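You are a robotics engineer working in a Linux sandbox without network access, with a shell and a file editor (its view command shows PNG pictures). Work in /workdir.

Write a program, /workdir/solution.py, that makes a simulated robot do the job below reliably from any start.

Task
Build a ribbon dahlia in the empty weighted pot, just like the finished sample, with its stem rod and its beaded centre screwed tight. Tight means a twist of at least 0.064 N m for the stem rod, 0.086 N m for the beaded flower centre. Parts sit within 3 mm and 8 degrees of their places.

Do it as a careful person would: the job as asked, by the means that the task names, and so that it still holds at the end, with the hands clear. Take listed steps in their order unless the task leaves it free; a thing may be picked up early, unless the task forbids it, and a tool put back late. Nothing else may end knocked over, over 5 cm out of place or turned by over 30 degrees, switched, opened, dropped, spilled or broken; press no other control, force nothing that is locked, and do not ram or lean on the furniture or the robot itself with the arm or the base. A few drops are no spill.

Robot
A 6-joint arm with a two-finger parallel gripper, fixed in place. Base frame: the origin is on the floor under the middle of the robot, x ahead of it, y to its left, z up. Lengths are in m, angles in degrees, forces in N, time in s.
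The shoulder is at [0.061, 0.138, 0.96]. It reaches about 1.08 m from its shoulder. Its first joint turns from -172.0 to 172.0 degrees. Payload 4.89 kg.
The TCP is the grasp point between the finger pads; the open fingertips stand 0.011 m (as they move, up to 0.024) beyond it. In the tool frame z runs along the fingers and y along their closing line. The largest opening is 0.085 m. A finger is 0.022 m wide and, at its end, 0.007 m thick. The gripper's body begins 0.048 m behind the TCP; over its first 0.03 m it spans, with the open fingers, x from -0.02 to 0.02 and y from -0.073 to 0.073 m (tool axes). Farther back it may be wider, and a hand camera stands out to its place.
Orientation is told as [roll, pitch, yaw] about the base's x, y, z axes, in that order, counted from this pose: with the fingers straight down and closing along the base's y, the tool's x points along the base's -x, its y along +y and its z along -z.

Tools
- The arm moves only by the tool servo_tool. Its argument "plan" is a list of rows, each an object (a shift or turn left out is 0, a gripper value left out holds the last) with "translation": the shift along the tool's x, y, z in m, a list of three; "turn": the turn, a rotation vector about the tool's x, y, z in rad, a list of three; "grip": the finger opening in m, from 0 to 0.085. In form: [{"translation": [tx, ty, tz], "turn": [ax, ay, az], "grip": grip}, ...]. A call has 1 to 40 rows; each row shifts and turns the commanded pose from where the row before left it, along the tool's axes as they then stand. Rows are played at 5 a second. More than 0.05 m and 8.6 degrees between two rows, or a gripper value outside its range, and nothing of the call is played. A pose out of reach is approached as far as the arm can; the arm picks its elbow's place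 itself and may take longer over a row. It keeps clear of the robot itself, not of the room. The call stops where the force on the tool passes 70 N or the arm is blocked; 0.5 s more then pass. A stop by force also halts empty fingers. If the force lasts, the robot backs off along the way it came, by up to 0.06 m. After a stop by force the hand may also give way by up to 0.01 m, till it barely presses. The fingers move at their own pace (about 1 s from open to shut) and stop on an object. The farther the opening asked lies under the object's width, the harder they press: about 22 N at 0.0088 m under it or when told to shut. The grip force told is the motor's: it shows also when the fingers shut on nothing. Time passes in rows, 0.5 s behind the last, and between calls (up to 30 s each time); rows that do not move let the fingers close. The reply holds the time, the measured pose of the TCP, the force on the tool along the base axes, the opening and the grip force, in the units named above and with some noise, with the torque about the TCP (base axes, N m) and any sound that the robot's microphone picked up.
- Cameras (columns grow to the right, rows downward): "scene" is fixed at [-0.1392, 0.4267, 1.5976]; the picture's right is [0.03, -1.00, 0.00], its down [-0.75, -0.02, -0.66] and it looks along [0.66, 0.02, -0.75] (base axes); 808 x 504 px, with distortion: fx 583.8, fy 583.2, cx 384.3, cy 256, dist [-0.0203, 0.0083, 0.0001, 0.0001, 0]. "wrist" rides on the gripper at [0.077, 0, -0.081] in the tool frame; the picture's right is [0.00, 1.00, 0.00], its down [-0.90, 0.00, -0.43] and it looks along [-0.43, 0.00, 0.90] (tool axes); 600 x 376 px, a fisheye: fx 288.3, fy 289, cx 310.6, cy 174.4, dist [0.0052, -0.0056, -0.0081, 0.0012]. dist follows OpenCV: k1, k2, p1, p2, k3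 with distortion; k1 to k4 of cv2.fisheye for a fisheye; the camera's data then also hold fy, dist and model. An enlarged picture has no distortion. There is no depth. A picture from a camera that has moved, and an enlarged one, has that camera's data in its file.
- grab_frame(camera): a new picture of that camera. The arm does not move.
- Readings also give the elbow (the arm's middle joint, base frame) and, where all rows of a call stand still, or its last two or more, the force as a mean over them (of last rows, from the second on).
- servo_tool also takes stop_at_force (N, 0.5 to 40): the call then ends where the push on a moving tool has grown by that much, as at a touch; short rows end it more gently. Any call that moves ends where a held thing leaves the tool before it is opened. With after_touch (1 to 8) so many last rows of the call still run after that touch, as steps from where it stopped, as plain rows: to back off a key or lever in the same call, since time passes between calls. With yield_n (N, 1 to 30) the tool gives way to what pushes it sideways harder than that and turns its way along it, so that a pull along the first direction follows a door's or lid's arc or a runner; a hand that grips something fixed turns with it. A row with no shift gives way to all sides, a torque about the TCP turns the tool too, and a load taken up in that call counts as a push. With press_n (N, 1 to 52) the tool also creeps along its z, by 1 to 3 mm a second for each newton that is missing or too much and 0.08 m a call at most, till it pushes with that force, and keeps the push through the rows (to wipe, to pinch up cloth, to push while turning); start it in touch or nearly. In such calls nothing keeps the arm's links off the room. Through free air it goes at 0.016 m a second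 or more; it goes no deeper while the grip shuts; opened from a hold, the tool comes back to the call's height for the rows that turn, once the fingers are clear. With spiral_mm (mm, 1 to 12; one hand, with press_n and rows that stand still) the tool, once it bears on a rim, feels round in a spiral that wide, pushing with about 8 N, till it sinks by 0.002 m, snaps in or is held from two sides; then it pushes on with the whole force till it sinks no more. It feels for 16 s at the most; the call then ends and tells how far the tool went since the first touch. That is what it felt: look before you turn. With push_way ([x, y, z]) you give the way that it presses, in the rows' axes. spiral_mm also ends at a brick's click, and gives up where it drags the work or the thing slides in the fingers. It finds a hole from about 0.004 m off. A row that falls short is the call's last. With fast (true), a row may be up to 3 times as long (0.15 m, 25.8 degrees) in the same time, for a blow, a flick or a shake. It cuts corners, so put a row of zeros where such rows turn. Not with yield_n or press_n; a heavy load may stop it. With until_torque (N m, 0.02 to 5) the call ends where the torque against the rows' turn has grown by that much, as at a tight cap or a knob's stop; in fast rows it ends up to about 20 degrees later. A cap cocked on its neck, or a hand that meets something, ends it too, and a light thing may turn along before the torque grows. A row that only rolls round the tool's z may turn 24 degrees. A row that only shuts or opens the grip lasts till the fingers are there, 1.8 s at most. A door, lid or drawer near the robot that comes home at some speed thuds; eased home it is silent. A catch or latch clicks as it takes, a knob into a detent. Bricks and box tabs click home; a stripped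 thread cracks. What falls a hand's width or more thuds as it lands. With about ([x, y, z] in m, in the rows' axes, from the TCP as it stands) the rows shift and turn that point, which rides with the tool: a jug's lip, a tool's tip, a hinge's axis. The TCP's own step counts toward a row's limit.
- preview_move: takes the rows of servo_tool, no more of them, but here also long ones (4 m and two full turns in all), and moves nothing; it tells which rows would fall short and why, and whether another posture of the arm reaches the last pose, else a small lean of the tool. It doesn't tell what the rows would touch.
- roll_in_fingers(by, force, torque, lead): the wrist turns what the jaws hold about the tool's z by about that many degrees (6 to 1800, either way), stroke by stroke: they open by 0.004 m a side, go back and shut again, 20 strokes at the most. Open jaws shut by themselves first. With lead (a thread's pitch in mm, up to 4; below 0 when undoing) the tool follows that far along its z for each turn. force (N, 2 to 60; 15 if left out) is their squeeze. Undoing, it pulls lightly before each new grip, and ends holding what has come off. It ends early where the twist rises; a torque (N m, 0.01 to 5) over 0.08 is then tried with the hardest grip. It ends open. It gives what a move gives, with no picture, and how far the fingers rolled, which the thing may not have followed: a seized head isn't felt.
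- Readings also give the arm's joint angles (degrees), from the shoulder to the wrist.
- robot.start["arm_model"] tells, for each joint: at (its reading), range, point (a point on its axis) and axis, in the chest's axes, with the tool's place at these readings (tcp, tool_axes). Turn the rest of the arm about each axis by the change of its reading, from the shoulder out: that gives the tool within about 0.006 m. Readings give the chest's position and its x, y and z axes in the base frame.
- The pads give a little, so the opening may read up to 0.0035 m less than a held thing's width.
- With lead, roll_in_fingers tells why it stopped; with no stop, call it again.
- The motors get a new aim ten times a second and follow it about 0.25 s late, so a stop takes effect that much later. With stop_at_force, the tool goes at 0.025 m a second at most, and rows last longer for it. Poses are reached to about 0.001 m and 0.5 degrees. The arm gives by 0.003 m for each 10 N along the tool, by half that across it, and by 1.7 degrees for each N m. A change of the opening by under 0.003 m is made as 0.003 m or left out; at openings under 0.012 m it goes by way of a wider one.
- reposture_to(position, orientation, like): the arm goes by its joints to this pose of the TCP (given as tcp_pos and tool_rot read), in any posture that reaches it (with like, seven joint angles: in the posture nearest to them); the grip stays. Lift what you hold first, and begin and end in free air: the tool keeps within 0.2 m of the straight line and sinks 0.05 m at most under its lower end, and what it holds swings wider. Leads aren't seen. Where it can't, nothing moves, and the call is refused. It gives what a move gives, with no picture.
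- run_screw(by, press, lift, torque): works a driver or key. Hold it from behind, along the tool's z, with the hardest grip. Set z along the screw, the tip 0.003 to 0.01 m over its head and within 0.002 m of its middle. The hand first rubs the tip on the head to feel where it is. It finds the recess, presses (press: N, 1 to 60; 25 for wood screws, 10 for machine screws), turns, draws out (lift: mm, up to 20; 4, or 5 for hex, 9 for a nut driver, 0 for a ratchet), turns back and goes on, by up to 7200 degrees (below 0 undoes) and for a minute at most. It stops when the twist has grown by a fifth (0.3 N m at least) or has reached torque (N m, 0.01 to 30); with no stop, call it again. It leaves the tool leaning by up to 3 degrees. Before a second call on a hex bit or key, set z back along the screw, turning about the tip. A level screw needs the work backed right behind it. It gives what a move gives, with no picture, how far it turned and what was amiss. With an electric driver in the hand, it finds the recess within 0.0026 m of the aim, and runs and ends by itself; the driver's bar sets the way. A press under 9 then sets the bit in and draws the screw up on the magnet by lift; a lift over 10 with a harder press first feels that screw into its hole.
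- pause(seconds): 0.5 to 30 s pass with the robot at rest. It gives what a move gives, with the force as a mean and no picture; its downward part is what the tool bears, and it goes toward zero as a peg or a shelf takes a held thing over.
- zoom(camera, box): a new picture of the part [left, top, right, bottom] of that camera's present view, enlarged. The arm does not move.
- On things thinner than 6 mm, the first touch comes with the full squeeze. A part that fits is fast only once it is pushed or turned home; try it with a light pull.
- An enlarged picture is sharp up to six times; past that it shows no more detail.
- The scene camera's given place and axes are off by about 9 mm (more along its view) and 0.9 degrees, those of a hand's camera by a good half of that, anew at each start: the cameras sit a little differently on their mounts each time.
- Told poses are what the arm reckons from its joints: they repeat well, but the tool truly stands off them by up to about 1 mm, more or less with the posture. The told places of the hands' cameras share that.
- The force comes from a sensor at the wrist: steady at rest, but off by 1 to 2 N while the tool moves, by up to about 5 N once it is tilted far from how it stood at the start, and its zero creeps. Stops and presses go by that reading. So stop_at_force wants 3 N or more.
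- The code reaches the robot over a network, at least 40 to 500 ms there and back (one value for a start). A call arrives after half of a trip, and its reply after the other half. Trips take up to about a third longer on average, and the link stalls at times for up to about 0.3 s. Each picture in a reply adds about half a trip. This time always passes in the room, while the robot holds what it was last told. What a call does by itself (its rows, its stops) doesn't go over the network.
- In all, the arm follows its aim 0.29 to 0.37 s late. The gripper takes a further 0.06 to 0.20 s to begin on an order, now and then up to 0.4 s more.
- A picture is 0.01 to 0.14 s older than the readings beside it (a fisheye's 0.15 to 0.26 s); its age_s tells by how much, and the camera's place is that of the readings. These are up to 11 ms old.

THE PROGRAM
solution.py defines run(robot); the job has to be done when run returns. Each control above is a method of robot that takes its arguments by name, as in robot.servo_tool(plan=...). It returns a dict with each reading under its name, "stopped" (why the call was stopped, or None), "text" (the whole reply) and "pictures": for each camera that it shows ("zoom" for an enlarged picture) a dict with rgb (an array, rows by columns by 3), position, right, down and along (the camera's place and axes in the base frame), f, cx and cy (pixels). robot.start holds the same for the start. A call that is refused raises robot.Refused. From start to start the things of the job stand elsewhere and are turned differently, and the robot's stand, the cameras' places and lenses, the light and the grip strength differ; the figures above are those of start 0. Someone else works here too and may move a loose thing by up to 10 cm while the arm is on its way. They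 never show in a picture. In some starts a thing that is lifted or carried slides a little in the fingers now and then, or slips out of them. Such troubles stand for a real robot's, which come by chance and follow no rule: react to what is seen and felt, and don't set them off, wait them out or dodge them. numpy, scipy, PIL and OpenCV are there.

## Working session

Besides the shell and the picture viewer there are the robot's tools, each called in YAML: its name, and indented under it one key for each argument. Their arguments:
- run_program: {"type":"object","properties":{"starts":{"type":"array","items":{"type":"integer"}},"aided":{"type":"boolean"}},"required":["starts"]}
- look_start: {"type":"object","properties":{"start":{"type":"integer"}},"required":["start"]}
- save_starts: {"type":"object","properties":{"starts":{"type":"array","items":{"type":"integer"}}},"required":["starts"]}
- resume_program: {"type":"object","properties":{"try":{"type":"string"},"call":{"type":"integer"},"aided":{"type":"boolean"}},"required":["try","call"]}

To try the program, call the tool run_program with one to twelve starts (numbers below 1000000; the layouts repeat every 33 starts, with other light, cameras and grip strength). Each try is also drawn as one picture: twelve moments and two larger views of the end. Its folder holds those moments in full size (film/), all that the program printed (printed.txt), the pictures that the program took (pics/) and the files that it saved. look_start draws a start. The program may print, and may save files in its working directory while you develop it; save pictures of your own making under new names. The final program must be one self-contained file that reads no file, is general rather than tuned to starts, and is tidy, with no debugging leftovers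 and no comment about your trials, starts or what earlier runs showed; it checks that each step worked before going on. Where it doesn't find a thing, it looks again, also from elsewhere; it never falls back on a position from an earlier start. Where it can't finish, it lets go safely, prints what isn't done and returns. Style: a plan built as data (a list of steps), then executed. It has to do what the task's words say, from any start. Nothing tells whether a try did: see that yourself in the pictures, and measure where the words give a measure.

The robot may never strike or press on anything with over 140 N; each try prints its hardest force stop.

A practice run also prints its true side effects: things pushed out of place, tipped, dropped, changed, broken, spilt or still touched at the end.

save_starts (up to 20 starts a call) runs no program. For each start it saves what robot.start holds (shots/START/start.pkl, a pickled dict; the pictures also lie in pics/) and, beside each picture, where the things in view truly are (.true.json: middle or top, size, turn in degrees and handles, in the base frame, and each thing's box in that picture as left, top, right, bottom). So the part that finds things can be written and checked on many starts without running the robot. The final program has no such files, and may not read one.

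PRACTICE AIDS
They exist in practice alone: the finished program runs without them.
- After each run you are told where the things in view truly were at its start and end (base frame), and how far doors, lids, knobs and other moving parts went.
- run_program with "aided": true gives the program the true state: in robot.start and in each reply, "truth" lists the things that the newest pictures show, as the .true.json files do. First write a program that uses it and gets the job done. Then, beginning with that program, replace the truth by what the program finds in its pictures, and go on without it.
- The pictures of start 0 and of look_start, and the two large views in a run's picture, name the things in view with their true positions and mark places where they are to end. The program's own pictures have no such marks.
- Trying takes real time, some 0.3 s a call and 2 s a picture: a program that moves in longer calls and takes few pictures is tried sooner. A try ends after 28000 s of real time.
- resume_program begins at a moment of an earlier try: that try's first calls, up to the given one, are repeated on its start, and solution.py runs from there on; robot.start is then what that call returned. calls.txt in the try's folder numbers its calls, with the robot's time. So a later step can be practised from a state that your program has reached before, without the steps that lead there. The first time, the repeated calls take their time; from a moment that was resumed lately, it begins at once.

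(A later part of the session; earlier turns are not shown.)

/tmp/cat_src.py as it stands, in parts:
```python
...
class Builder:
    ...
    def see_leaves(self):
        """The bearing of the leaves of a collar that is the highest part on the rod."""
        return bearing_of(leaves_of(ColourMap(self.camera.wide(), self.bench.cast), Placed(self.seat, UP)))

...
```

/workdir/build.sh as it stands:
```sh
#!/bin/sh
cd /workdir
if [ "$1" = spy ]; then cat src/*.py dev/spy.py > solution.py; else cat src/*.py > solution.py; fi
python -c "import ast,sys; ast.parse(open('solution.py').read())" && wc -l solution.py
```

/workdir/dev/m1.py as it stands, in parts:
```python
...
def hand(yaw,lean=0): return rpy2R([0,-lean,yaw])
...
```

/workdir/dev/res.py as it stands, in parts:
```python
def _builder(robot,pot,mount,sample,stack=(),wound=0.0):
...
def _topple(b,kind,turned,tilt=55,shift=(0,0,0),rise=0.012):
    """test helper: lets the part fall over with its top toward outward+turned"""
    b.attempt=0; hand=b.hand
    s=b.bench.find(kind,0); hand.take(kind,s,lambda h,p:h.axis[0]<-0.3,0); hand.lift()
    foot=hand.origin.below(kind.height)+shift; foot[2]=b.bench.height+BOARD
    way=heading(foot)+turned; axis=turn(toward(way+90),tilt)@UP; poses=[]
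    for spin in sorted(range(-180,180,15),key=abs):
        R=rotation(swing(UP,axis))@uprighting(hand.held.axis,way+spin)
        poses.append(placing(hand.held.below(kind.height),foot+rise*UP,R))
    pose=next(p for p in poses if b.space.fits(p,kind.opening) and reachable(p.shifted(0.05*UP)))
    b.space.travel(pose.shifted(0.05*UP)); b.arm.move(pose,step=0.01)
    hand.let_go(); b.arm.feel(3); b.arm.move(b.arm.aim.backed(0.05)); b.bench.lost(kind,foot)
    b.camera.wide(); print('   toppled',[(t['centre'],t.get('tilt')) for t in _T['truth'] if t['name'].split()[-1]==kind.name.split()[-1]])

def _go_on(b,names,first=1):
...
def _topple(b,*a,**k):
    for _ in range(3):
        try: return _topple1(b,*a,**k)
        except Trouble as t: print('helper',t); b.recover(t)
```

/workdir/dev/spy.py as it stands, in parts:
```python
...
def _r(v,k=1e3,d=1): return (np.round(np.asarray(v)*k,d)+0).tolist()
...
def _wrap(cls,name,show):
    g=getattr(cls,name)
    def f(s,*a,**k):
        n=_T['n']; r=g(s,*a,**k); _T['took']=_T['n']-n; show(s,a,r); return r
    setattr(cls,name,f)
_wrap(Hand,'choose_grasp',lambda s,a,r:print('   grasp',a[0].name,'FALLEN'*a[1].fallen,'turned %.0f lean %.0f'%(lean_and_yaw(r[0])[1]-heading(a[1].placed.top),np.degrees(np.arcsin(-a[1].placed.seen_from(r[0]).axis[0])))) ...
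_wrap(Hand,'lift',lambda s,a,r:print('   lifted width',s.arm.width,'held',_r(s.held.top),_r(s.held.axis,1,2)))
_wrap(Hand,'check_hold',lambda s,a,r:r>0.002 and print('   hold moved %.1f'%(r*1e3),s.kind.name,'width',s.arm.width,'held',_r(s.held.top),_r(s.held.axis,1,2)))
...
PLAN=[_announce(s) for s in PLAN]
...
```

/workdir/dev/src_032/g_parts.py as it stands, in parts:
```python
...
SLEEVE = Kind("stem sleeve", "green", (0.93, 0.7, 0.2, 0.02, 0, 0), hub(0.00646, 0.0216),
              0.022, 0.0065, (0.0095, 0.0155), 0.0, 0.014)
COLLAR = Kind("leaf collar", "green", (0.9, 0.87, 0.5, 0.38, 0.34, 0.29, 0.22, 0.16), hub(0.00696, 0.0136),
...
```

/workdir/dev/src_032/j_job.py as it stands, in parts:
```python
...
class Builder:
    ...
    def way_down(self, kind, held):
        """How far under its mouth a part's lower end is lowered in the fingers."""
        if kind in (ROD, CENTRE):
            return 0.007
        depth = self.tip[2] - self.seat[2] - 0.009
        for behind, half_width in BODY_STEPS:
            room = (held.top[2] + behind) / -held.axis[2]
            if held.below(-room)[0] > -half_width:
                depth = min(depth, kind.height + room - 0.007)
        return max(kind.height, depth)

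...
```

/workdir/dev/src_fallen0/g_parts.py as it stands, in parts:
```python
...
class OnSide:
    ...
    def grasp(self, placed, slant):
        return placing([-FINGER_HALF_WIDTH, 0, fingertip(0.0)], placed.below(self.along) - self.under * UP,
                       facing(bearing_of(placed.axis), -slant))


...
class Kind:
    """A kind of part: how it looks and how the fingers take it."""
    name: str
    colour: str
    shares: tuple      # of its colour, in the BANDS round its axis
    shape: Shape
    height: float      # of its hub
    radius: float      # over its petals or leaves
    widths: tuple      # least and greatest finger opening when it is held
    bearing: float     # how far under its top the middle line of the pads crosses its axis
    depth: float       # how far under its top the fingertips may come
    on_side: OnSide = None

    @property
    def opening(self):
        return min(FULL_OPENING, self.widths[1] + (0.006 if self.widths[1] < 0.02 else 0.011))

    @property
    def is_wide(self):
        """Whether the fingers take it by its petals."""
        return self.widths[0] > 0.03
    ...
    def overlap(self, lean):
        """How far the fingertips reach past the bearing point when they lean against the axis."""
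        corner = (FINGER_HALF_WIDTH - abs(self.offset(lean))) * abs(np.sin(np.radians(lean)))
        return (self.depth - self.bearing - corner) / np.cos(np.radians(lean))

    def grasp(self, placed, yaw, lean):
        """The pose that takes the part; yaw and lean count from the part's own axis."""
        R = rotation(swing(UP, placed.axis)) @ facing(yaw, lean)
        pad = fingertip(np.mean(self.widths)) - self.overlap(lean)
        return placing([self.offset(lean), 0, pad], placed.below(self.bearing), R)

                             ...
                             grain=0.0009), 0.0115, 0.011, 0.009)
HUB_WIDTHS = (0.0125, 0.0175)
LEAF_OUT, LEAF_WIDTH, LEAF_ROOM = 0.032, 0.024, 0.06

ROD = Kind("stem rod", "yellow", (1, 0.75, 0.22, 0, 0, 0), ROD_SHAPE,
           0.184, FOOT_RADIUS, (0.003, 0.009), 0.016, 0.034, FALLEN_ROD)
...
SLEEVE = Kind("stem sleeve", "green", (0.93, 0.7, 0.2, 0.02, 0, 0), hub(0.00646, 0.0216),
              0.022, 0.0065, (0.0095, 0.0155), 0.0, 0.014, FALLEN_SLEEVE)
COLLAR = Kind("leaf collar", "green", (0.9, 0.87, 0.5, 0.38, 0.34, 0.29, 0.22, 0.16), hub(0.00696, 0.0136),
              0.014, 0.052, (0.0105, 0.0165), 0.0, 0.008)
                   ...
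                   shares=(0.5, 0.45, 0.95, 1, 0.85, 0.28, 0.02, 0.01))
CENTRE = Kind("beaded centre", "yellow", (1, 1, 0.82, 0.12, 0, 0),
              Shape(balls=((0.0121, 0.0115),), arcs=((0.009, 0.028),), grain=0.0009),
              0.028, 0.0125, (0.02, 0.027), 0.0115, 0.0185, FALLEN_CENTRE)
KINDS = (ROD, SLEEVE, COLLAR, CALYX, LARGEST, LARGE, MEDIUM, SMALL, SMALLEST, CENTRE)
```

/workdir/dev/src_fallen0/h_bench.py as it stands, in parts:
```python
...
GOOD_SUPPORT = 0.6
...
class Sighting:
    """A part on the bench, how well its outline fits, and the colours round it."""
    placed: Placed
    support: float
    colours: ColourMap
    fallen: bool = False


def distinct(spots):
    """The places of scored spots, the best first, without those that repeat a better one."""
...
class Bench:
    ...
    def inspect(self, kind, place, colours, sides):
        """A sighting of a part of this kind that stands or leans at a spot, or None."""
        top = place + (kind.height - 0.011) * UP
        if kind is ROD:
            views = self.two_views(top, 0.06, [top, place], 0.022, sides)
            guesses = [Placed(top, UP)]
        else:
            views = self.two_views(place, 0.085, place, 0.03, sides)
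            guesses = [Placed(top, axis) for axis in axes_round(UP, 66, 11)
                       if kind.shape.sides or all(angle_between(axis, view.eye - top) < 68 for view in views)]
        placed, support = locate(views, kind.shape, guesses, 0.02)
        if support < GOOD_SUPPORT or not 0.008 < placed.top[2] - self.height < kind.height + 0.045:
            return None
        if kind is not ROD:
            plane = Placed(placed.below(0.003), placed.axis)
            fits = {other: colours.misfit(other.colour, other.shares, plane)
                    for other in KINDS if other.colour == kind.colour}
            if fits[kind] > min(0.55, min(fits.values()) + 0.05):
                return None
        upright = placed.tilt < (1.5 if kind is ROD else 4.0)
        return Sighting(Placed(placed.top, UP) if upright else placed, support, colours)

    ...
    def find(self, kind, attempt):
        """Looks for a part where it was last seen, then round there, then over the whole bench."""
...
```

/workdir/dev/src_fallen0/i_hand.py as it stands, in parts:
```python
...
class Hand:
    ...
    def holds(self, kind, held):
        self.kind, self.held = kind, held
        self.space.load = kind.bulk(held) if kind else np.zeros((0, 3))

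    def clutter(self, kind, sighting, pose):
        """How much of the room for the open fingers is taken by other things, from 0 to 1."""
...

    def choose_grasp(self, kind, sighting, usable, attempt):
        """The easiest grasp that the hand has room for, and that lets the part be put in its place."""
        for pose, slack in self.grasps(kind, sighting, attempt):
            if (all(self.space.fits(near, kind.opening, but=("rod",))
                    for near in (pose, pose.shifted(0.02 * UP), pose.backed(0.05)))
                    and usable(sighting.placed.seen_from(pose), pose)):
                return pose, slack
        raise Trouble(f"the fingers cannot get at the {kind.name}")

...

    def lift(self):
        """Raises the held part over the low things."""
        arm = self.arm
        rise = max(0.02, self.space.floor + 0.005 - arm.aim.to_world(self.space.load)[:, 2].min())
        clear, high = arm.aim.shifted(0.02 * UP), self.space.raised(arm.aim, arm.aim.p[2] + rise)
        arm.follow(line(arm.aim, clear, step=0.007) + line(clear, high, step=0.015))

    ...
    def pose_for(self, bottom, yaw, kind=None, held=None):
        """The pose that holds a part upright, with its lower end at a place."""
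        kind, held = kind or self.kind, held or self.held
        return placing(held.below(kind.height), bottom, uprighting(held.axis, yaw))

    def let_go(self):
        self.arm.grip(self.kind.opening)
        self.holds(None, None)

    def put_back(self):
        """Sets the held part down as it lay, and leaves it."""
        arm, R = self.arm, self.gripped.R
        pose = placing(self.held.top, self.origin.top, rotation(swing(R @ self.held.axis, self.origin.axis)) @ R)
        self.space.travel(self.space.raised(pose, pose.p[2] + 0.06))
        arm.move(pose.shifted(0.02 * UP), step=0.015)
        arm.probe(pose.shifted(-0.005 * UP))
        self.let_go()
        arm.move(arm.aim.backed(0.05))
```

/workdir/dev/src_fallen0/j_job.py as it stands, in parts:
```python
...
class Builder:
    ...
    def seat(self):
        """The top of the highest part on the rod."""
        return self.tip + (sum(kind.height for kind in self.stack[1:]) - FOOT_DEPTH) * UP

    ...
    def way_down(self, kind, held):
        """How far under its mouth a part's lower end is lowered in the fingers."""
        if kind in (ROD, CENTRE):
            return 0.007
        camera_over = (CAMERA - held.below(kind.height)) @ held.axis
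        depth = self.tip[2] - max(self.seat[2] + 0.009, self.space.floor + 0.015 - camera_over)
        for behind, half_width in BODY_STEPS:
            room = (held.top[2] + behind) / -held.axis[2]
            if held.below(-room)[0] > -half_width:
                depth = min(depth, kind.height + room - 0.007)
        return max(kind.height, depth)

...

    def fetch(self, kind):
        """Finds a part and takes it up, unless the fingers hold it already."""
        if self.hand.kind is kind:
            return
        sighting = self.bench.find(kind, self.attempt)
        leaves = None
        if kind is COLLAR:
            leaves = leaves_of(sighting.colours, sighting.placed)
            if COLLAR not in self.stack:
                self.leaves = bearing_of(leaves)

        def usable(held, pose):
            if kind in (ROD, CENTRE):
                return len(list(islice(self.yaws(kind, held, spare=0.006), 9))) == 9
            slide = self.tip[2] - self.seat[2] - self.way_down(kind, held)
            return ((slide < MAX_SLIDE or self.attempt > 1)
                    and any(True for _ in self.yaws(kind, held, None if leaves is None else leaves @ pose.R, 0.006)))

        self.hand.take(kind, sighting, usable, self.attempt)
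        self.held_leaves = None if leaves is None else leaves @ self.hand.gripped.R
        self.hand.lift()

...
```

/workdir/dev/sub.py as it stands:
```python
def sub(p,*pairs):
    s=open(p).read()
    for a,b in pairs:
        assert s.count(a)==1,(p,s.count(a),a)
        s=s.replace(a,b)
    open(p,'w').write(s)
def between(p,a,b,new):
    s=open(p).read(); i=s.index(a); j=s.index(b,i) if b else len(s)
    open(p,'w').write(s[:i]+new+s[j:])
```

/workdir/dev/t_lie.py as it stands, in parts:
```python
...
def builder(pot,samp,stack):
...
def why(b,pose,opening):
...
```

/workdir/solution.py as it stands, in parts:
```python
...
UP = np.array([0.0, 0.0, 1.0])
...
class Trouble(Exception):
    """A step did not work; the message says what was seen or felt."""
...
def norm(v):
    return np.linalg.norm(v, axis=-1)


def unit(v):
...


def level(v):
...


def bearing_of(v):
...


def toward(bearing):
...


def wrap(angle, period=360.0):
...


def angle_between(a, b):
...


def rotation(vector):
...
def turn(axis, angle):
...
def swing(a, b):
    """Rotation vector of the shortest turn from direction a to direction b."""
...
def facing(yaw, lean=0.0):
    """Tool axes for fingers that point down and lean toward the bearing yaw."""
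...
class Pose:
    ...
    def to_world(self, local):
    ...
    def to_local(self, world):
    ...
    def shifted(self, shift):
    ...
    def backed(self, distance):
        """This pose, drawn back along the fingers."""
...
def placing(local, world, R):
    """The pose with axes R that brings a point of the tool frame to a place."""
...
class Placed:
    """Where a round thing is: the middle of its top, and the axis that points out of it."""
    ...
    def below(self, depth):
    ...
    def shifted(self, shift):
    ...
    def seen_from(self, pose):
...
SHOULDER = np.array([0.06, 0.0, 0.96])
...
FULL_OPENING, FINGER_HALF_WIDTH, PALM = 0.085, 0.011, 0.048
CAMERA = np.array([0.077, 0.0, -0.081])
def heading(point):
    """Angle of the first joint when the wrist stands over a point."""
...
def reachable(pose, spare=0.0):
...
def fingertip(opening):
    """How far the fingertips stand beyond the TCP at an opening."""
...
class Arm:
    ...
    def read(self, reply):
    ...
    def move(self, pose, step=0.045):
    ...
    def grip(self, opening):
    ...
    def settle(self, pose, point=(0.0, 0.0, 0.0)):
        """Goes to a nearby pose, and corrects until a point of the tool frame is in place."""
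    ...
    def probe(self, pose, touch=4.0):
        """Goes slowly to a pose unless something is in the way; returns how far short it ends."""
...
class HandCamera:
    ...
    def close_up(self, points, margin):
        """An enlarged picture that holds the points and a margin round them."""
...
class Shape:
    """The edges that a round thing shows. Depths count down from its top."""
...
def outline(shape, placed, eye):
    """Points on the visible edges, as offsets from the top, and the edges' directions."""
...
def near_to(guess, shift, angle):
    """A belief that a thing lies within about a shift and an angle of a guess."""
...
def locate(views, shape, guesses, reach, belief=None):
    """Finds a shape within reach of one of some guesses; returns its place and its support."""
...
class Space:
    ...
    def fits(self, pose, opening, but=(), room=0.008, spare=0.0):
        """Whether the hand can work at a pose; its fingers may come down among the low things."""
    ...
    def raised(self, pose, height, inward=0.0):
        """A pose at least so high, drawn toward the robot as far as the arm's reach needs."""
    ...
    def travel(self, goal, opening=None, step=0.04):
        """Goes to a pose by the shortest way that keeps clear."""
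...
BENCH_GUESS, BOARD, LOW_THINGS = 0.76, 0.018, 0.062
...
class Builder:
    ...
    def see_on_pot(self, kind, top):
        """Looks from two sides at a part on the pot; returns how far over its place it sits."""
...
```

```bash
cd /workdir && cp dev/src_032/{g_parts,h_bench,i_hand}.py src/ && cat > /tmp/ed1.py <<'EOF'
import sys; sys.path.insert(0,'/workdir/dev')
from sub import *
sub('src/g_parts.py',
 ('''    depth: float       # how far under its top the fingertips may come
''','''    depth: float       # how far under its top the fingertips may come
    on_side: Shape = None  # the edges of a short, slim part that has fallen over
'''),
 ('''HUB_WIDTHS = (0.0125, 0.0175)
''','''BEADS = Shape(balls=((0.0121, 0.0115),), arcs=((0.009, 0.028),), grain=0.0009)
HUB_WIDTHS = (0.0125, 0.0175)
LEAF_OUT, LEAF_WIDTH, LEAF_ROOM = 0.032, 0.024, 0.06
'''),
 ('''              0.022, 0.0065, (0.0095, 0.0155), 0.0, 0.014)''',
  '''              0.022, 0.0065, (0.0095, 0.0155), 0.0, 0.014,
              Shape(arcs=((0.00646, 0.0), (0.00646, 0.022)), sides=((0.00646, 0.001, 0.021),)))'''),
 ('''CENTRE = Kind("beaded centre", "yellow", (1, 1, 0.82, 0.12, 0, 0),
              Shape(balls=((0.0121, 0.0115),), arcs=((0.009, 0.028),), grain=0.0009),
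              0.028, 0.0125, (0.02, 0.027), 0.0115, 0.0185)''',
  '''CENTRE = Kind("beaded centre", "yellow", (1, 1, 0.82, 0.12, 0, 0), BEADS,
              0.028, 0.0125, (0.02, 0.027), 0.0115, 0.0185, replace(BEADS, sides=((0.009, 0.021, 0.0275),)))'''),
)
sub('src/h_bench.py',
 ('''    placed: Placed
    colours: ColourMap
''','''    placed: Placed
    colours: ColourMap

    @property
    def fallen(self):
        return self.placed.tilt > 70
'''),
 ('''        placed, support = locate(views, kind.shape, guesses, 0.02)
        if support < GOOD_SUPPORT or''','''        placed, support = locate(views, kind.shape, guesses, 0.02)
        if kind.on_side and (support < GOOD_SUPPORT + 0.15 or placed.tilt > 20):
            guesses = [Placed(place + 0.011 * toward(way), toward(way)) for way in range(0, 360, 12)]
            lying, better = locate(views, kind.on_side, guesses, 0.02)
            if better > max(support, GOOD_SUPPORT) and 70 < lying.tilt < 100 and 0 < lying.top[2] - self.height < 0.05:
                return lying
        if support < GOOD_SUPPORT or'''),
)
between('src/i_hand.py','    def choose_grasp','    def lift','''    def has_room(self, kind, pose):
        """Whether the open hand can come down to a pose and leave it again."""
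        return all(self.space.fits(near, kind.opening, but=("rod",))
                   for near in (pose, pose.shifted(0.02 * UP), pose.backed(0.05)))

    def choose_grasp(self, kind, sighting, usable, attempt):
        """The easiest pose of the fingers, and their lean, that also let the part be put in its place."""
        placed = sighting.placed
        outward, choices = heading(placed.top), []
        for turned, lean in product(range(-150, 151, 10), range(-45, 46, 5)):
            if kind.overlap(lean) > 0.0035:
                pose = kind.grasp(placed, outward + turned, lean)
                slant, closing = angle_between(pose.R[:, 2], -UP), abs(pose.R[2, 1])
                cost = (abs(lean) / 25 + (slant / 45) ** 4 + 3 * closing + abs(turned - 50 * (attempt % 2)) / 200
                        + (0 if kind is ROD else 3 * self.clutter(kind, sighting, pose)))
                choices.append((cost, lean, pose))
        for _, lean, pose in sorted(choices, key=lambda choice: choice[0]):
            lowest = pose.p[2] + (fingertip(kind.widths[0]) * pose.R[2, 2] - FINGER_HALF_WIDTH * abs(pose.R[2, 0])
                                  - kind.opening / 2 * abs(pose.R[2, 1]))
            if (lowest > self.bench.height + 0.0015 and usable(placed.seen_from(pose), pose)
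                    and self.has_room(kind, pose)):
                return pose, lean
        raise Trouble(f"the fingers cannot get at the {kind.name}")

    def seen_again(self, shape, guesses, reach, belief):
        """Finds a shape whose place is nearly known in one more close picture."""
        offsets, _ = outline(shape, guesses[0], self.arm.pose.to_world(CAMERA))
        view = self.camera.close_up(guesses[0].top + offsets, 0.005 + reach)
        return locate([view], shape, guesses, reach, belief)

    def take(self, kind, sighting, pose, slack):
        """Grips a part on the bench at a pose, or at most some slack short of it."""
        arm, placed, above = self.arm, sighting.placed, pose.backed(0.05)
        self.space.travel(above, kind.opening)
        arm.settle(above, placed.seen_from(pose).top)
        seen, support = self.seen_again(kind.on_side if sighting.fallen else kind.shape, [placed], 0.004,
                                        near_to(placed, 0.0005, 1))
        if support < GOOD_SUPPORT - 0.15 or norm(seen.top - placed.top) > 0.003:
            raise Trouble(f"the {kind.name} is no longer where it was")
        if arm.probe(pose) > slack:
            arm.move(above)
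            raise Trouble(f"the fingers met something before they were round the {kind.name}")
        arm.grip(0.0)
        if not kind.widths[0] <= arm.width <= kind.widths[1]:
            width = arm.width
            arm.grip(kind.opening)
            arm.move(above)
            raise Trouble(f"the fingers closed to {1000 * width:.0f} mm, which is not the {kind.name}")
        held = placed.seen_from(arm.pose)
        self.origin, self.gripped = sighting, arm.pose
        self.space.things.pop("rod", None)
        self.holds(kind, Placed(held.top * [1, 0, 1], unit(held.axis * [1, 0, 1])))

''')
between('src/i_hand.py','    def put_back',None,'''    def put_down(self, pose):
        """Lowers the held part until it touches the bench at about a pose, and leaves it."""
        arm = self.arm
        self.space.travel(self.space.raised(pose, pose.p[2] + 0.06))
        arm.move(pose.shifted(0.02 * UP), step=0.015)
        arm.probe(pose.shifted(-0.005 * UP))
        self.let_go()
        arm.move(arm.aim.backed(0.05))

    def put_back(self):
        """Sets the held part down as it lay."""
        R, origin = self.gripped.R, self.origin.placed
        self.put_down(placing(self.held.top, origin.top, rotation(swing(R @ self.held.axis, origin.axis)) @ R))

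    def ways_to_stand_up(self, kind, placed):
        """Poses that take a fallen part and set it down: upright, or else only with its top turned aside."""
        ground = placed.below(kind.height / 2) - kind.radius * UP
        outward, tip = heading(ground), fingertip(0.0)
        for lying in (placed, Placed(placed.below(kind.height), -placed.axis))[:2 if kind is SLEEVE else 1]:
            corner = lying.below(kind.height - 2 * FINGER_HALF_WIDTH) - (kind.radius - 0.002) * UP
            pose = placing([FINGER_HALF_WIDTH, 0, tip], corner, facing(bearing_of(-lying.axis), 30))
            for turned in (110, -110, 90, -90, 130, -130, 70, -70, 150, -150):
                yield pose, self.pose_for(ground, outward + turned, kind, lying.seen_from(pose))
        pose = placing([0, 0, tip], ground + 0.002 * UP, facing(bearing_of(placed.axis)))
        for turned in (130, -130):
            yield pose, pose.turned(ground, outward + turned - bearing_of(placed.axis))

    def stand_up(self, kind, sighting):
        """Stands a fallen part up where it lies, or turns it so that this can be done next."""
        for pose, down in self.ways_to_stand_up(kind, sighting.placed):
            if self.has_room(kind, pose) and self.has_room(kind, down):
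                self.take(kind, sighting, pose, 0.003)
                self.lift()
                return self.put_down(down)
        raise Trouble(f"the fingers cannot get at the fallen {kind.name}")

''')
sub('src/j_job.py',
 ('''        camera_over = (CAMERA - held.below(kind.height)) @ held.axis
        depth = self.tip[2] - max(self.seat[2] + 0.009, self.space.floor + 0.015 - camera_over)
''','''        depth = self.tip[2] - self.seat[2] - 0.009
'''),
 ('''    def fetch(self, kind):
        """Finds a part and takes it up, unless the fingers hold it already."""
        if self.hand.kind is kind:
            return
        sighting = self.bench.find(kind, self.attempt)
''','''    def find_standing(self, kind):
        """Finds a part, and stands it up where it has fallen over."""
        for _ in range(4):
            sighting = self.bench.find(kind, self.attempt)
            if not sighting.fallen:
                return sighting
            self.hand.stand_up(kind, sighting)
        raise Trouble(f"the {kind.name} does not stay upright")

    def fetch(self, kind):
        """Finds a part and takes it up, unless the fingers hold it already."""
        if self.hand.kind and self.hand.origin.fallen:
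            self.hand.put_back()
        if self.hand.kind is kind:
            return
        sighting = self.find_standing(kind)
'''),
 ('''        self.hand.take(kind, sighting, usable, self.attempt)
''','''        pose, lean = self.hand.choose_grasp(kind, sighting, usable, self.attempt)
        self.hand.take(kind, sighting, pose, max(0.0015, kind.overlap(lean) - 0.004))
'''),
)
EOF
python /tmp/ed1.py && tail -c 300 dev/src_032/i_hand.py | cat -A | tail -4; ./build.sh >/dev/null; cp solution.py /tmp/clean.py; cp dev/solution_032.py solution.py
cd dev && cat > t_up.py <<'EOF'
exec(open('t_lie.py').read().split("if __name__")[0])
for kind,xy,z,tilt in ((SLEEVE,(0.647,0.464),0.7845,90),(SLEEVE,(0.697,0.412),0.7845,90),(SLEEVE,(0.80,0.40),0.7845,90),(SLEEVE,(0.55,0.35),0.7665,90),(CENTRE,(0.80,0.244),0.79,80),(CENTRE,(0.90,0.244),0.79,80),(CENTRE,(0.70,0.5),0.772,80)):
    b=builder((0.594,0.595),(0.838,0.632),[ROD,SLEEVE,COLLAR]); mid=np.array([*xy,z]); s=[]
    for t in range(-180,180,20):
        w=heading(mid)+t; ax=turn(toward(w+90),tilt)@UP; pl=Placed(mid+0.011*ax,ax)
        ways=list(b.hand.ways_to_stand_up(kind,pl))
        ok=[i for i,(p,d) in enumerate(ways) if b.hand.has_room(kind,p) and b.hand.has_room(kind,d)]
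        s.append('-' if not ok else 'T' if ok[0]>=len(ways)-2 else str(ok[0]))
    p,d=ways[0]
    print(kind.name,xy,'r %.2f'%norm(level(mid-SHOULDER)),' '.join(s),'|',''.join(why(b,d,kind.opening) for p,d in ways[:10]),'|',''.join(why(b,list(b.hand.ways_to_stand_up(kind,Placed(mid+0.011*ax,ax)))[0][0],kind.opening) for ax in [turn(toward(heading(mid)+t+90),tilt)@UP for t in range(-180,180,20)]))
EOF
python t_up.py
```

```text
        arm.probe(pose.shifted(-0.005 * UP))$
        self.let_go()$
        arm.move(arm.aim.backed(0.05))$
$
stem sleeve (0.647, 0.464) r 0.75 3 3 3 3 3 3 3 3 13 13 13 13 13 13 13 13 3 3 | ss....R.WW | ........rrr.......
stem sleeve (0.697, 0.412) r 0.76 3 3 3 3 3 3 3 3 13 13 13 13 3 13 13 3 3 3 | ss....R.WW | ........rrrT......
stem sleeve (0.8, 0.4) r 0.84 3 3 3 3 3 3 13 13 13 13 13 13 13 13 3 3 3 3 | ssR...RRWW | .......RRRRRRT....
stem sleeve (0.55, 0.35) r 0.60 - - T T T T T T T T T T T T T T T - | ssFFFFFFWW | FFFFFFFFrrrFFFFFFF
beaded centre (0.8, 0.244) r 0.78 0 0 0 0 0 0 0 0 T T T T 0 0 0 0 0 0 | ......R... | ........rRR.......
beaded centre (0.9, 0.244) r 0.87 0 0 0 0 0 0 T T T T T T T T 0 0 0 0 | ..R...RR.. | ......RRRRRRRR....
beaded centre (0.7, 0.5) r 0.81 1 1 1 1 1 1 1 - T T T T T T T T T - | FFFFFFRFFF | FFFFFFFFRRRRFFFFFF
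```

```bash
cd /workdir && cat > /tmp/ed2.py <<'EOF'
import sys; sys.path.insert(0,'/workdir/dev')
from sub import *
between('src/i_hand.py','    def ways_to_stand_up','    def stand_up','''    def ways_to_stand_up(self, kind, placed):
        """Poses that take a fallen part and set it down: nearly upright, or else with its top turned aside."""
        ground = placed.below(kind.height / 2) - kind.radius * UP
        outward, tip = heading(ground), fingertip(0.0)
        ends = [placed, Placed(placed.below(kind.height), -placed.axis)] if kind is SLEEVE else [placed]
        for lying in sorted(ends, key=lambda end: end.axis @ toward(outward)):
            corner = lying.below(kind.height - 2 * FINGER_HALF_WIDTH) - (kind.radius - 0.002) * UP
            pose = placing([FINGER_HALF_WIDTH, 0, tip], corner, facing(bearing_of(-lying.axis), 30))
            for turned, side in product((90, 110, 70, 130), (1, -1)):
                yield pose, placing(pose.to_local(lying.below(kind.height)), ground,
                                    facing(outward + side * turned, -48))
        pose = placing([0, 0, tip], ground + 0.002 * UP, facing(bearing_of(placed.axis)))
        turns = wrap(outward + np.array([130, -130]) - bearing_of(placed.axis))
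        for angle in sorted(turns[np.abs(turns) > 20], key=abs):
            yield pose, pose.turned(ground, angle)

''')
sub('dev/spy.py',("'FALLEN'*a[1].fallen,",""),
 ("_wrap(Hand,'lift'","_wrap(Hand,'stand_up',lambda s,a,r:print('   stood up',a[0].name,'from bearing %.0f'%wrap(bearing_of(a[1].placed.axis)-heading(a[1].placed.top))))\n_wrap(Hand,'lift'"))
s=open('dev/res.py').read()
s=s.replace("hand.take(kind,s,lambda h,p:h.axis[0]<-0.3,0)","hand.take(kind,s,hand.choose_grasp(kind,s,lambda h,p:h.axis[0]<-0.3,0)[0],0.003)").replace("hand.origin.below(kind.height)+shift; foot[2]=b.bench.height+BOARD","hand.origin.placed.below(kind.height)+shift; foot[2]=b.bench.height+BOARD+shift[2]")
s=s.replace("    b.attempt=0; hand=b.hand\n    s=b.bench.find(kind,0); hand.take","    b.attempt=0; hand=b.hand\n    if not hand.kind: s=b.bench.find(kind,0); hand.take")
s=s.replace("and reachable(p.shifted(0.05*UP)))","and reachable(p.shifted(0.05*UP),0.01) and reachable(p,0.01))")
open('dev/res.py','w').write(s)
EOF
python /tmp/ed2.py; cd dev; python t_up.py; cd ..; ./build.sh spy; cat dev/res.py >> solution.py; cat >> solution.py <<'EOF'

def _run(robot):
    b=_builder(robot,[594.0,594.5,812.8],([-1.1,-0.5,-1.1],[0.21,0.86,0.21]),np.array([0.838,0.632,0]),[ROD],2200)
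    _topple(b,SLEEVE,70)
    if not _go_on(b,PLAN[4:6]): return
    _topple(b,SLEEVE,-10)
    if not _go_on(b,PLAN[6:9]): return
    for t in (0,100):
        _topple(b,CENTRE,t)
        s=b.find_standing(CENTRE); print('   standing',_r(s.placed.top),s.placed.tilt)
EOF
```

```text
stem sleeve (0.647, 0.464) r 0.75 1 1 1 1 1 9 9 1 1 1 1 1 1 1 9 9 1 1 | .......... | ..................
stem sleeve (0.697, 0.412) r 0.76 1 1 1 1 1 9 1 1 1 1 1 1 1 1 9 1 1 1 | .......... | ..................
stem sleeve (0.8, 0.4) r 0.84 1 1 1 1 1 1 1 1 1 1 1 1 1 1 1 1 1 1 | T...R...T. | ..................
stem sleeve (0.55, 0.35) r 0.60 0 0 0 0 0 0 0 0 0 0 0 0 0 0 0 0 0 0 | .......... | FFFFFFFFFFFFFFFFFF
beaded centre (0.8, 0.244) r 0.78 0 0 0 0 0 0 0 0 T T T T 0 0 0 0 0 0 | .......... | ........rRR.......
beaded centre (0.9, 0.244) r 0.87 1 1 1 1 1 1 T T T T T T T T 1 1 1 1 | R...RR.... | ......RRRRRRRR....
beaded centre (0.7, 0.5) r 0.81 1 1 1 1 1 1 1 - T T T T T T T T T - | FFFFRFFF.. | FFFFFFFFRRRRFFFFFF
1892 solution.py
```

resume_program:
  try: "031_start441"
  call: 199
  aided: true

```text
start 441: the program ran to its end; ended at 639 s after 158 calls; force stops 0; side effects: dh sleeve1 is still touched; picture: runs/040_start441/film.png
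truly, at the start (base frame, m): weighted pot middle [0.594, 0.592, 0.786], turned -54.0 degrees; stem sleeve middle [0.651, 0.445, 0.789], turned -51.0 degrees; leaf collar middle [0.73, 0.329, 0.785], turned -51.0 degrees; stem sleeve middle [0.682, 0.406, 0.789], turned -51.0 degrees; leaf collar middle [0.805, 0.312, 0.785], turned -51.0 degrees; calyx middle [0.42, 0.625, 0.785], turned 157.0 degrees; largest petal ring middle [0.352, 0.876, 0.785], turned -133.0 degrees; large petal ring middle [0.51, 0.703, 0.787], turned 44.0 degrees; medium petal ring middle [0.741, 0.484, 0.789], turned -51.0 degrees; small petal ring middle [0.824, 0.398, 0.79], turned -51.0 degrees; smallest petal ring middle [0.369, 0.696, 0.789], turned -45.0 degrees; stem rod middle [0.897, 0.322, 0.862], turned -51.0 degrees; beaded flower centre middle [0.8, 0.244, 0.792], turned -51.0 degrees; stem parts board middle [0.772, 0.382, 0.769], turned -51.0 degrees
truly, at the end (base frame, m): weighted pot middle [0.594, 0.595, 0.786], turned -62.0 degrees; stem sleeve middle [0.594, 0.595, 0.837], turned 127.0 degrees; leaf collar middle [0.594, 0.595, 0.855], turned -46.0 degrees; stem sleeve middle [0.682, 0.407, 0.838], turned -52.0 degrees; leaf collar middle [0.805, 0.312, 0.785], turned -51.0 degrees; calyx middle [0.42, 0.625, 0.785], turned 157.0 degrees; largest petal ring middle [0.352, 0.876, 0.785], turned -133.0 degrees; large petal ring middle [0.51, 0.703, 0.787], turned 44.0 degrees; medium petal ring middle [0.741, 0.484, 0.789], turned -51.0 degrees; small petal ring middle [0.823, 0.398, 0.79], turned -51.0 degrees; smallest petal ring middle [0.369, 0.696, 0.789], turned -45.0 degrees; stem rod middle [0.594, 0.595, 0.896], turned 107.0 degrees; beaded flower centre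 middle [0.8, 0.244, 0.792], turned -51.0 degrees; stem parts board middle [0.772, 0.382, 0.769], turned -51.0 degrees; finished dahlia middle [0.835, 0.625, 0.884], turned -57.0 degrees; sponge middle [0.937, 0.47, 0.776]
Traceback (most recent call last):
  File "solution.py", line 1887, in run
    try: _run(_Robot(robot))
         ~~~~^^^^^^^^^^^^^^^
  File "solution.py", line 1940, in _run
    _topple(b,SLEEVE,-10)
    ~~~~~~~^^^^^^^^^^^^^^
  File "solution.py", line 1933, in _topple
    try: return _topple1(b,*a,**k)
                ~~~~~~~~^^^^^^^^^^
  File "solution.py", line 1913, in _topple
    pose=next(p for p in poses if b.space.fits(p,kind.opening) and reachable(p.shifted(0.05*UP),0.01) and reachable(p,0.01))
StopIteration
```

```bash
cd /workdir && cp dev/solution_032.py solution.py; grep -v -E "touch" runs/040_start441/log.txt | cut -c1-200 | head -50
```

```text
     0 inspect     c21 su 0.95 top [650.8, 445.7, 801.0] tilt 0.1 off [-1.2, 2.5, 0.2] | stem sleeve d[0.2, -0.7] z[0.778, 0.8] tilt 0
   grasp stem sleeve turned 0 lean 20
     2 take        c27 su 0.95 top [651.5, 445.9, 800.5] tilt 0.2 off [0.6, 0.3, -0.5] | stem sleeve d[-0.5, -0.9] z[0.778, 0.8] tilt 0
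   lifted width 0.0127 held [0.5, 0.0, 12.9] [-0.34, 0.0, -0.94]
   toppled [([0.644, 0.462, 0.784], 90), ([0.682, 0.406, 0.789], 0)]
== slide the stem sleeve on the rod (call 38, t 443) pot:-62.0 rod:107.0
     3 inspect     c44 su 0.53 top [636.9, 473.0, 795.3] tilt 66.8 off [-5.9, 5.3, -5.5] | stem sleeve d[7.1, -11.0] z[0.778, 0.791] tilt 90
     5 inspect     c44 su 0.93 top [648.2, 452.9, 784.3] tilt 91.3 off [-5.7, -14.7, -5.5] | stem sleeve d[-4.2, 9.1] z[0.778, 0.791] tilt 90
     7 take        c50 su 0.97 top [647.4, 453.1, 784.4] tilt 90.1 off [-0.8, 0.2, 0.2] | stem sleeve d[-3.4, 8.9] z[0.778, 0.791] tilt 90
   lifted width 0.0127 held [8.7, 0.0, 20.1] [0.88, 0.0, -0.48]
   stood up stem sleeve from bearing -97
     8 inspect     c65 su 0.94 top [645.5, 462.8, 800.5] tilt 0.2 off [0.8, -0.1, -0.3] | stem sleeve d[-0.5, -0.8] z[0.778, 0.8] tilt 180
   grasp stem sleeve turned 90 lean 25
    10 take        c68 su 0.94 top [644.6, 463.4, 800.3] tilt 2.1 off [-0.8, 0.6, -0.2] | stem sleeve d[0.4, -1.4] z[0.778, 0.8] tilt 180
   lifted width 0.0127 held [-0.3, 0.0, 13.5] [-0.42, 0.0, -0.91]
    11 sight_mouth c73 su 0.70 top [594.7, 595.8, 988.8] tilt 0.1 off [0.7, 1.3, 0.0] | stem rod d[-0.7, -0.8] z[0.804, 0.988] tilt 0
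    12 check_hold  c75 su 0.70 top [595.0, 597.1, 1025.5] tilt 2.8 off [0.6, 1.4, -0.5] | stem sleeve d[-2.0, -2.1] z[1.003, 1.026] tilt 179
   felt True calls 9 depth 10.9  
   eased d11 1.2@75 0.2@63
   eased d117 0.4@150
    13 see_on_pot  c101 su 0.84 top [593.8, 595.9, 847.6] tilt 0.0 off [-0.9, 0.1, -1.2] | stem sleeve d[0.2, -0.9] z[0.826, 0.848] tilt 180
== slide the leaf collar on the rod (call 101, t 551) pot:-62.0 rod:107.0
    15 inspect     c107 su 0.88 top [729.8, 329.8, 792.6] tilt 0.2 off [-1.2, 4.1, -0.2] | leaf collar d[0.2, -0.8] z[0.778, 0.792] tilt 0
   grasp leaf collar turned -60 lean -0
    17 take        c112 su 0.85 top [730.2, 329.6, 792.0] tilt 0.1 off [0.4, -0.2, -0.7] | leaf collar d[-0.2, -0.6] z[0.778, 0.792] tilt 0
   lifted width 0.014 held [-0.4, 0.0, 16.1] [0.0, 0.0, -1.0]
    18 sight_mouth c117 su 0.68 top [594.0, 594.9, 988.8] tilt 0.3 off [0.2, -1.0, 0.0] | stem rod d[0.0, 0.1] z[0.804, 0.988] tilt 0
    19 check_hold  c119 su 0.59 top [593.8, 594.2, 1017.5] tilt 0.6 off [0.9, -0.2, -1.0] | leaf collar d[-0.8, -0.2] z[1.004, 1.018] tilt 0
   felt True calls 8 depth 10.3  
   eased d10 0.4@-23
   eased d72 0.2@56
    20 see_on_pot  c144 su 0.84 top [593.7, 595.7, 863.2] tilt 0.1 off [-0.3, 0.8, 0.4] | leaf collar d[0.3, -0.7] z[0.848, 0.862] tilt 0
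   leaves 133 wanted 129 pot:-62.0 col:-46.0 rod:107.0
    22 inspect     c151 su 0.95 top [682.8, 406.9, 800.8] tilt 0.1 off [-2.7, 1.6, 0.0] | stem sleeve d[0.2, -0.9] z[0.778, 0.8] tilt 0
   grasp stem sleeve turned -10 lean 20
    24 take        c155 su 0.94 top [682.9, 407.1, 800.3] tilt 0.3 off [0.1, 0.2, -0.4] | stem sleeve d[0.1, -1.1] z[0.778, 0.8] tilt 0
   lifted width 0.0127 held [0.1, 0.0, 13.2] [-0.34, 0.0, -0.94]
 Traceback (most recent call last):
  File "solution.py", line 1887, in run
    try: _run(_Robot(robot))
         ~~~~^^^^^^^^^^^^^^^
  File "solution.py", line 1940, in _run
    _topple(b,SLEEVE,-10)
    ~~~~~~~^^^^^^^^^^^^^^
  File "solution.py", line 1933, in _topple
    try: return _topple1(b,*a,**k)
                ~~~~~~~~^^^^^^^^^^
  File "solution.py", line 1913, in _topple
    pose=next(p for p in poses if b.space.fits(p,kind.opening) and reachable(p.shifted(0.05*UP),0.01) and reachable(p,0.01))
StopIteration
```

```bash
cd /workdir && python - <<'EOF'
s=open('dev/res.py').read()
s=s.replace("way=heading(foot)+turned; axis=turn(toward(way+90),tilt)@UP; poses=[]\n    for spin in sorted(range(-180,180,15),key=abs):\n","way=heading(foot)+turned; poses=[]\n    for tilt,spin in product((55,48,42),sorted(range(-180,180,15),key=abs)):\n        axis=turn(toward(way+90),tilt)@UP\n")
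s=s.replace("hand.choose_grasp(kind,s,lambda h,p:h.axis[0]<-0.3,0)[0]","hand.choose_grasp(kind,s,(lambda h,p:h.axis[0]<-0.3) if abs(turned)>40 else (lambda h,p:h.axis[0]<-0.45),0)[0]")
open('dev/res.py','w').write(s)
EOF
./build.sh spy; cat dev/res.py >> solution.py; cat >> solution.py <<'EOF'

def _run(robot):
    b=_builder(robot,[594.0,594.5,812.8],([-1.1,-0.5,-1.1],[0.21,0.86,0.21]),np.array([0.838,0.632,0]),[ROD,SLEEVE,COLLAR,SLEEVE,COLLAR],2200)
    b.see_on_pot(COLLAR,b.seat); b.leaves=0.0
    b.leaves=b.see_leaves()+33
    _go_on(b,PLAN[8:9],0)
    for t in (100,10,-150):
        try:
            _topple(b,CENTRE,t); b.attempt=1
            s=b.find_standing(CENTRE); print('   standing',_r(s.placed.top),s.placed.tilt)
        except (Trouble,StopIteration) as e:
            print('   EXC',repr(e))
EOF
```

```text
1892 solution.py
```

resume_program:
  try: "031_start441"
  call: 385
  aided: true

```text
start 441: the program ran to its end; ended at 822 s after 112 calls; force stops 0; side effects: none; picture: runs/041_start441/film.png
truly, at the start (base frame, m): weighted pot middle [0.594, 0.592, 0.786], turned -54.0 degrees; stem sleeve middle [0.651, 0.445, 0.789], turned -51.0 degrees; leaf collar middle [0.73, 0.329, 0.785], turned -51.0 degrees; stem sleeve middle [0.682, 0.406, 0.789], turned -51.0 degrees; leaf collar middle [0.805, 0.312, 0.785], turned -51.0 degrees; calyx middle [0.42, 0.625, 0.785], turned 157.0 degrees; largest petal ring middle [0.352, 0.876, 0.785], turned -133.0 degrees; large petal ring middle [0.51, 0.703, 0.787], turned 44.0 degrees; medium petal ring middle [0.741, 0.484, 0.789], turned -51.0 degrees; small petal ring middle [0.824, 0.398, 0.79], turned -51.0 degrees; smallest petal ring middle [0.369, 0.696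, 0.789], turned -45.0 degrees; stem rod middle [0.897, 0.322, 0.862], turned -51.0 degrees; beaded flower centre middle [0.8, 0.244, 0.792], turned -51.0 degrees; stem parts board middle [0.772, 0.382, 0.769], turned -51.0 degrees
truly, at the end (base frame, m): weighted pot middle [0.594, 0.595, 0.786], turned -61.0 degrees; leaf collar middle [0.593, 0.595, 0.855], turned -48.0 degrees; leaf collar middle [0.594, 0.595, 0.891], turned 50.0 degrees; calyx middle [0.42, 0.625, 0.785], turned 157.0 degrees; largest petal ring middle [0.352, 0.876, 0.785], turned -133.0 degrees; large petal ring middle [0.51, 0.703, 0.787], turned 44.0 degrees; medium petal ring middle [0.741, 0.484, 0.789], turned -51.0 degrees; small petal ring middle [0.823, 0.398, 0.79], turned -51.0 degrees; smallest petal ring middle [0.369, 0.696, 0.789], turned -45.0 degrees; stem rod middle [0.594, 0.595, 0.896], turned 107.0 degrees; beaded flower centre middle [0.8, 0.244, 0.792], turned -51.0 degrees; stem parts board middle [0.772, 0.382, 0.769], turned -51.0 degrees; sponge middle [0.937, 0.47, 0.776]; ribbon offcut middle [0.901, 0.55, 0.761], its own corners [[0.883, 0.546, 0.762], [0.9, 0.536, 0.762], [0.914, 0.557, 0.761], [0.907, 0.561, 0.761]], 100% lying open; glue gun plug middle [1.181, 0.262, 0.803], turned -45.0 degrees; finished dahlia middle [0.835, 0.625, 0.884], turned -57.0 degrees
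c37 helper the fingers cannot get at the beaded centre
c44 helper the fingers cannot get at the beaded centre
c51 helper the fingers cannot get at the beaded centre
c64 helper the fingers cannot get at the beaded centre
c71 helper the fingers cannot get at the beaded centre
c78 helper the fingers cannot get at the beaded centre
c91 helper the fingers cannot get at the beaded centre
c98 helper the fingers cannot get at the beaded centre
c105 helper the fingers cannot get at the beaded centre
```

```bash
cd /workdir && cp dev/solution_032.py solution.py; grep -v -E "touch" runs/041_start441/log.txt | cut -c1-200 | head -70
```

```text
     0 see_on_pot  c6 su 0.84 top [593.8, 595.8, 897.9] tilt 0.1 off [-0.2, 1.3, -0.9] | stem rod d[0.2, -0.8] z[0.804, 0.988] tilt 0
   leaves 19 wanted 0 pot:-61.0 col:-48.0 col:20.0 rod:107.0
== cross the leaves (call 7, t 668) pot:-61.0 col:-48.0 col:20.0 rod:107.0
   leaves 19 wanted 52 pot:-61.0 col:-48.0 col:20.0 rod:107.0
   leaves 38 wanted 52 pot:-61.0 col:-48.0 col:38.0 rod:107.0
   leaves 51 wanted 52 pot:-61.0 col:-48.0 col:50.0 rod:107.0
     2 inspect     c37 su 0.77 top [800.2, 244.2, 808.1] tilt 3.4 off [-2.3, 2.0, 1.3] | beaded flowe d[-0.2, -0.2] z[0.778, 0.806] tilt 0
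helper the fingers cannot get at the beaded centre
     4 inspect     c44 su 0.76 top [800.3, 244.1, 807.9] tilt 3.3 off [-2.4, 0.3, 1.1] | beaded flowe d[-0.3, -0.1] z[0.778, 0.806] tilt 0
helper the fingers cannot get at the beaded centre
     6 inspect     c51 su 0.76 top [800.2, 244.4, 807.2] tilt 3.0 off [-1.0, -0.7, 0.4] | beaded flowe d[-0.2, -0.4] z[0.778, 0.806] tilt 0
helper the fingers cannot get at the beaded centre
     8 inspect     c58 su 0.76 top [800.1, 244.1, 807.7] tilt 2.7 off [-2.7, 1.7, 0.9] | beaded flowe d[-0.1, -0.1] z[0.778, 0.806] tilt 0
   standing [800.1, 244.1, 807.7] 0.0
    10 inspect     c64 su 0.74 top [800.3, 245.0, 807.2] tilt 3.9 off [-2.3, 3.0, 0.4] | beaded flowe d[-0.3, -1.0] z[0.778, 0.806] tilt 0
    12 inspect     c64 su 0.54 top [811.3, 246.1, 794.2] tilt 92.7 off [-2.3, 4.0, 4.4] | beaded flowe d[-11.3, -2.1] z[0.778, 0.806] tilt 0
helper the fingers cannot get at the beaded centre
    14 inspect     c71 su 0.76 top [800.1, 244.1, 808.0] tilt 3.3 off [-2.7, -0.5, 1.2] | beaded flowe d[-0.1, -0.1] z[0.778, 0.806] tilt 0
helper the fingers cannot get at the beaded centre
    16 inspect     c78 su 0.75 top [800.3, 244.8, 807.7] tilt 3.3 off [-2.3, 2.7, 0.9] | beaded flowe d[-0.3, -0.8] z[0.778, 0.806] tilt 0
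helper the fingers cannot get at the beaded centre
    18 inspect     c85 su 0.75 top [799.8, 244.3, 808.1] tilt 1.6 off [-3.0, 1.5, 1.3] | beaded flowe d[0.2, -0.3] z[0.778, 0.806] tilt 0
    20 inspect     c85 su 0.51 top [811.0, 245.3, 796.7] tilt 89.3 off [-2.8, 2.5, 6.9] | beaded flowe d[-11.0, -1.3] z[0.778, 0.806] tilt 0
   standing [799.8, 244.3, 808.1] 0.0
    22 inspect     c91 su 0.75 top [800.0, 245.0, 806.5] tilt 2.7 off [-2.3, 2.7, -0.3] | beaded flowe d[0.0, -1.0] z[0.778, 0.806] tilt 0
    24 inspect     c91 su 0.52 top [811.1, 246.3, 794.6] tilt 93.3 off [-2.2, 4.0, 4.8] | beaded flowe d[-11.1, -2.3] z[0.778, 0.806] tilt 0
helper the fingers cannot get at the beaded centre
    26 inspect     c98 su 0.76 top [800.7, 244.2, 807.4] tilt 4.3 off [-1.8, -0.3, 0.6] | beaded flowe d[-0.7, -0.2] z[0.778, 0.806] tilt 0
helper the fingers cannot get at the beaded centre
    28 inspect     c105 su 0.77 top [800.3, 244.3, 807.6] tilt 3.6 off [-2.8, 2.1, 0.8] | beaded flowe d[-0.3, -0.3] z[0.778, 0.806] tilt 0
helper the fingers cannot get at the beaded centre
    30 inspect     c112 su 0.76 top [800.0, 243.9, 808.1] tilt 3.3 off [-2.9, 1.6, 1.3] | beaded flowe d[0.0, 0.1] z[0.778, 0.806] tilt 0
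   standing [800.0, 243.9, 808.1] 0.0
```

```bash
cd /workdir && python - <<'EOF'
s=open('dev/res.py').read()
s=s.replace("(lambda h,p:h.axis[0]<-0.3) if abs(turned)>40 else (lambda h,p:h.axis[0]<-0.45)","lambda h,p:kind is CENTRE or h.axis[0]<-0.3")
open('dev/res.py','w').write(s)
EOF
./build.sh spy; cat dev/res.py >> solution.py; cat >> solution.py <<'EOF'

def _run(robot):
    b=_builder(robot,[594.0,594.5,812.8],([-1.1,-0.5,-1.1],[0.21,0.86,0.21]),np.array([0.838,0.632,0]),[ROD,SLEEVE,COLLAR,SLEEVE,COLLAR],2200)
    for t in (100,-40,-150):
        try:
            _topple(b,CENTRE,t); b.attempt=1
            s=b.find_standing(CENTRE); print('   standing',_r(s.placed.top),s.placed.tilt)
        except (Trouble,StopIteration) as e:
            print('   EXC',repr(e))
EOF
```

```text
1892 solution.py
```

resume_program:
  try: "031_start441"
  call: 385
  aided: true

```text
start 441: the program ran to its end; ended at 851 s after 107 calls; force stops 0; side effects: none; picture: runs/042_start441/film.png
truly, at the start (base frame, m): weighted pot middle [0.594, 0.592, 0.786], turned -54.0 degrees; stem sleeve middle [0.651, 0.445, 0.789], turned -51.0 degrees; leaf collar middle [0.73, 0.329, 0.785], turned -51.0 degrees; stem sleeve middle [0.682, 0.406, 0.789], turned -51.0 degrees; leaf collar middle [0.805, 0.312, 0.785], turned -51.0 degrees; calyx middle [0.42, 0.625, 0.785], turned 157.0 degrees; largest petal ring middle [0.352, 0.876, 0.785], turned -133.0 degrees; large petal ring middle [0.51, 0.703, 0.787], turned 44.0 degrees; medium petal ring middle [0.741, 0.484, 0.789], turned -51.0 degrees; small petal ring middle [0.824, 0.398, 0.79], turned -51.0 degrees; smallest petal ring middle [0.369, 0.696, 0.789], turned -45.0 degrees; stem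 rod middle [0.897, 0.322, 0.862], turned -51.0 degrees; beaded flower centre middle [0.8, 0.244, 0.792], turned -51.0 degrees; stem parts board middle [0.772, 0.382, 0.769], turned -51.0 degrees
truly, at the end (base frame, m): weighted pot middle [0.594, 0.595, 0.786], turned -61.0 degrees; leaf collar middle [0.593, 0.595, 0.855], turned -48.0 degrees; leaf collar middle [0.594, 0.595, 0.891], turned 20.0 degrees; calyx middle [0.42, 0.625, 0.785], turned 157.0 degrees; largest petal ring middle [0.352, 0.876, 0.785], turned -133.0 degrees; large petal ring middle [0.51, 0.703, 0.787], turned 44.0 degrees; medium petal ring middle [0.741, 0.484, 0.789], turned -51.0 degrees; small petal ring middle [0.823, 0.398, 0.79], turned -51.0 degrees; smallest petal ring middle [0.369, 0.696, 0.789], turned -45.0 degrees; stem rod middle [0.594, 0.595, 0.896], turned 107.0 degrees; beaded flower centre middle [0.783, 0.248, 0.792], turned 133.0 degrees; stem parts board middle [0.772, 0.382, 0.769], turned -51.0 degrees; sponge middle [0.937, 0.47, 0.776]; ribbon offcut middle [0.901, 0.55, 0.761], its own corners [[0.883, 0.546, 0.762], [0.9, 0.536, 0.762], [0.914, 0.557, 0.761], [0.907, 0.561, 0.761]], 100% lying open; finished dahlia middle [0.835, 0.625, 0.884], turned -57.0 degrees; hot glue stick middle [1.027, 0.539, 0.767], turned 45.0 degrees
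```

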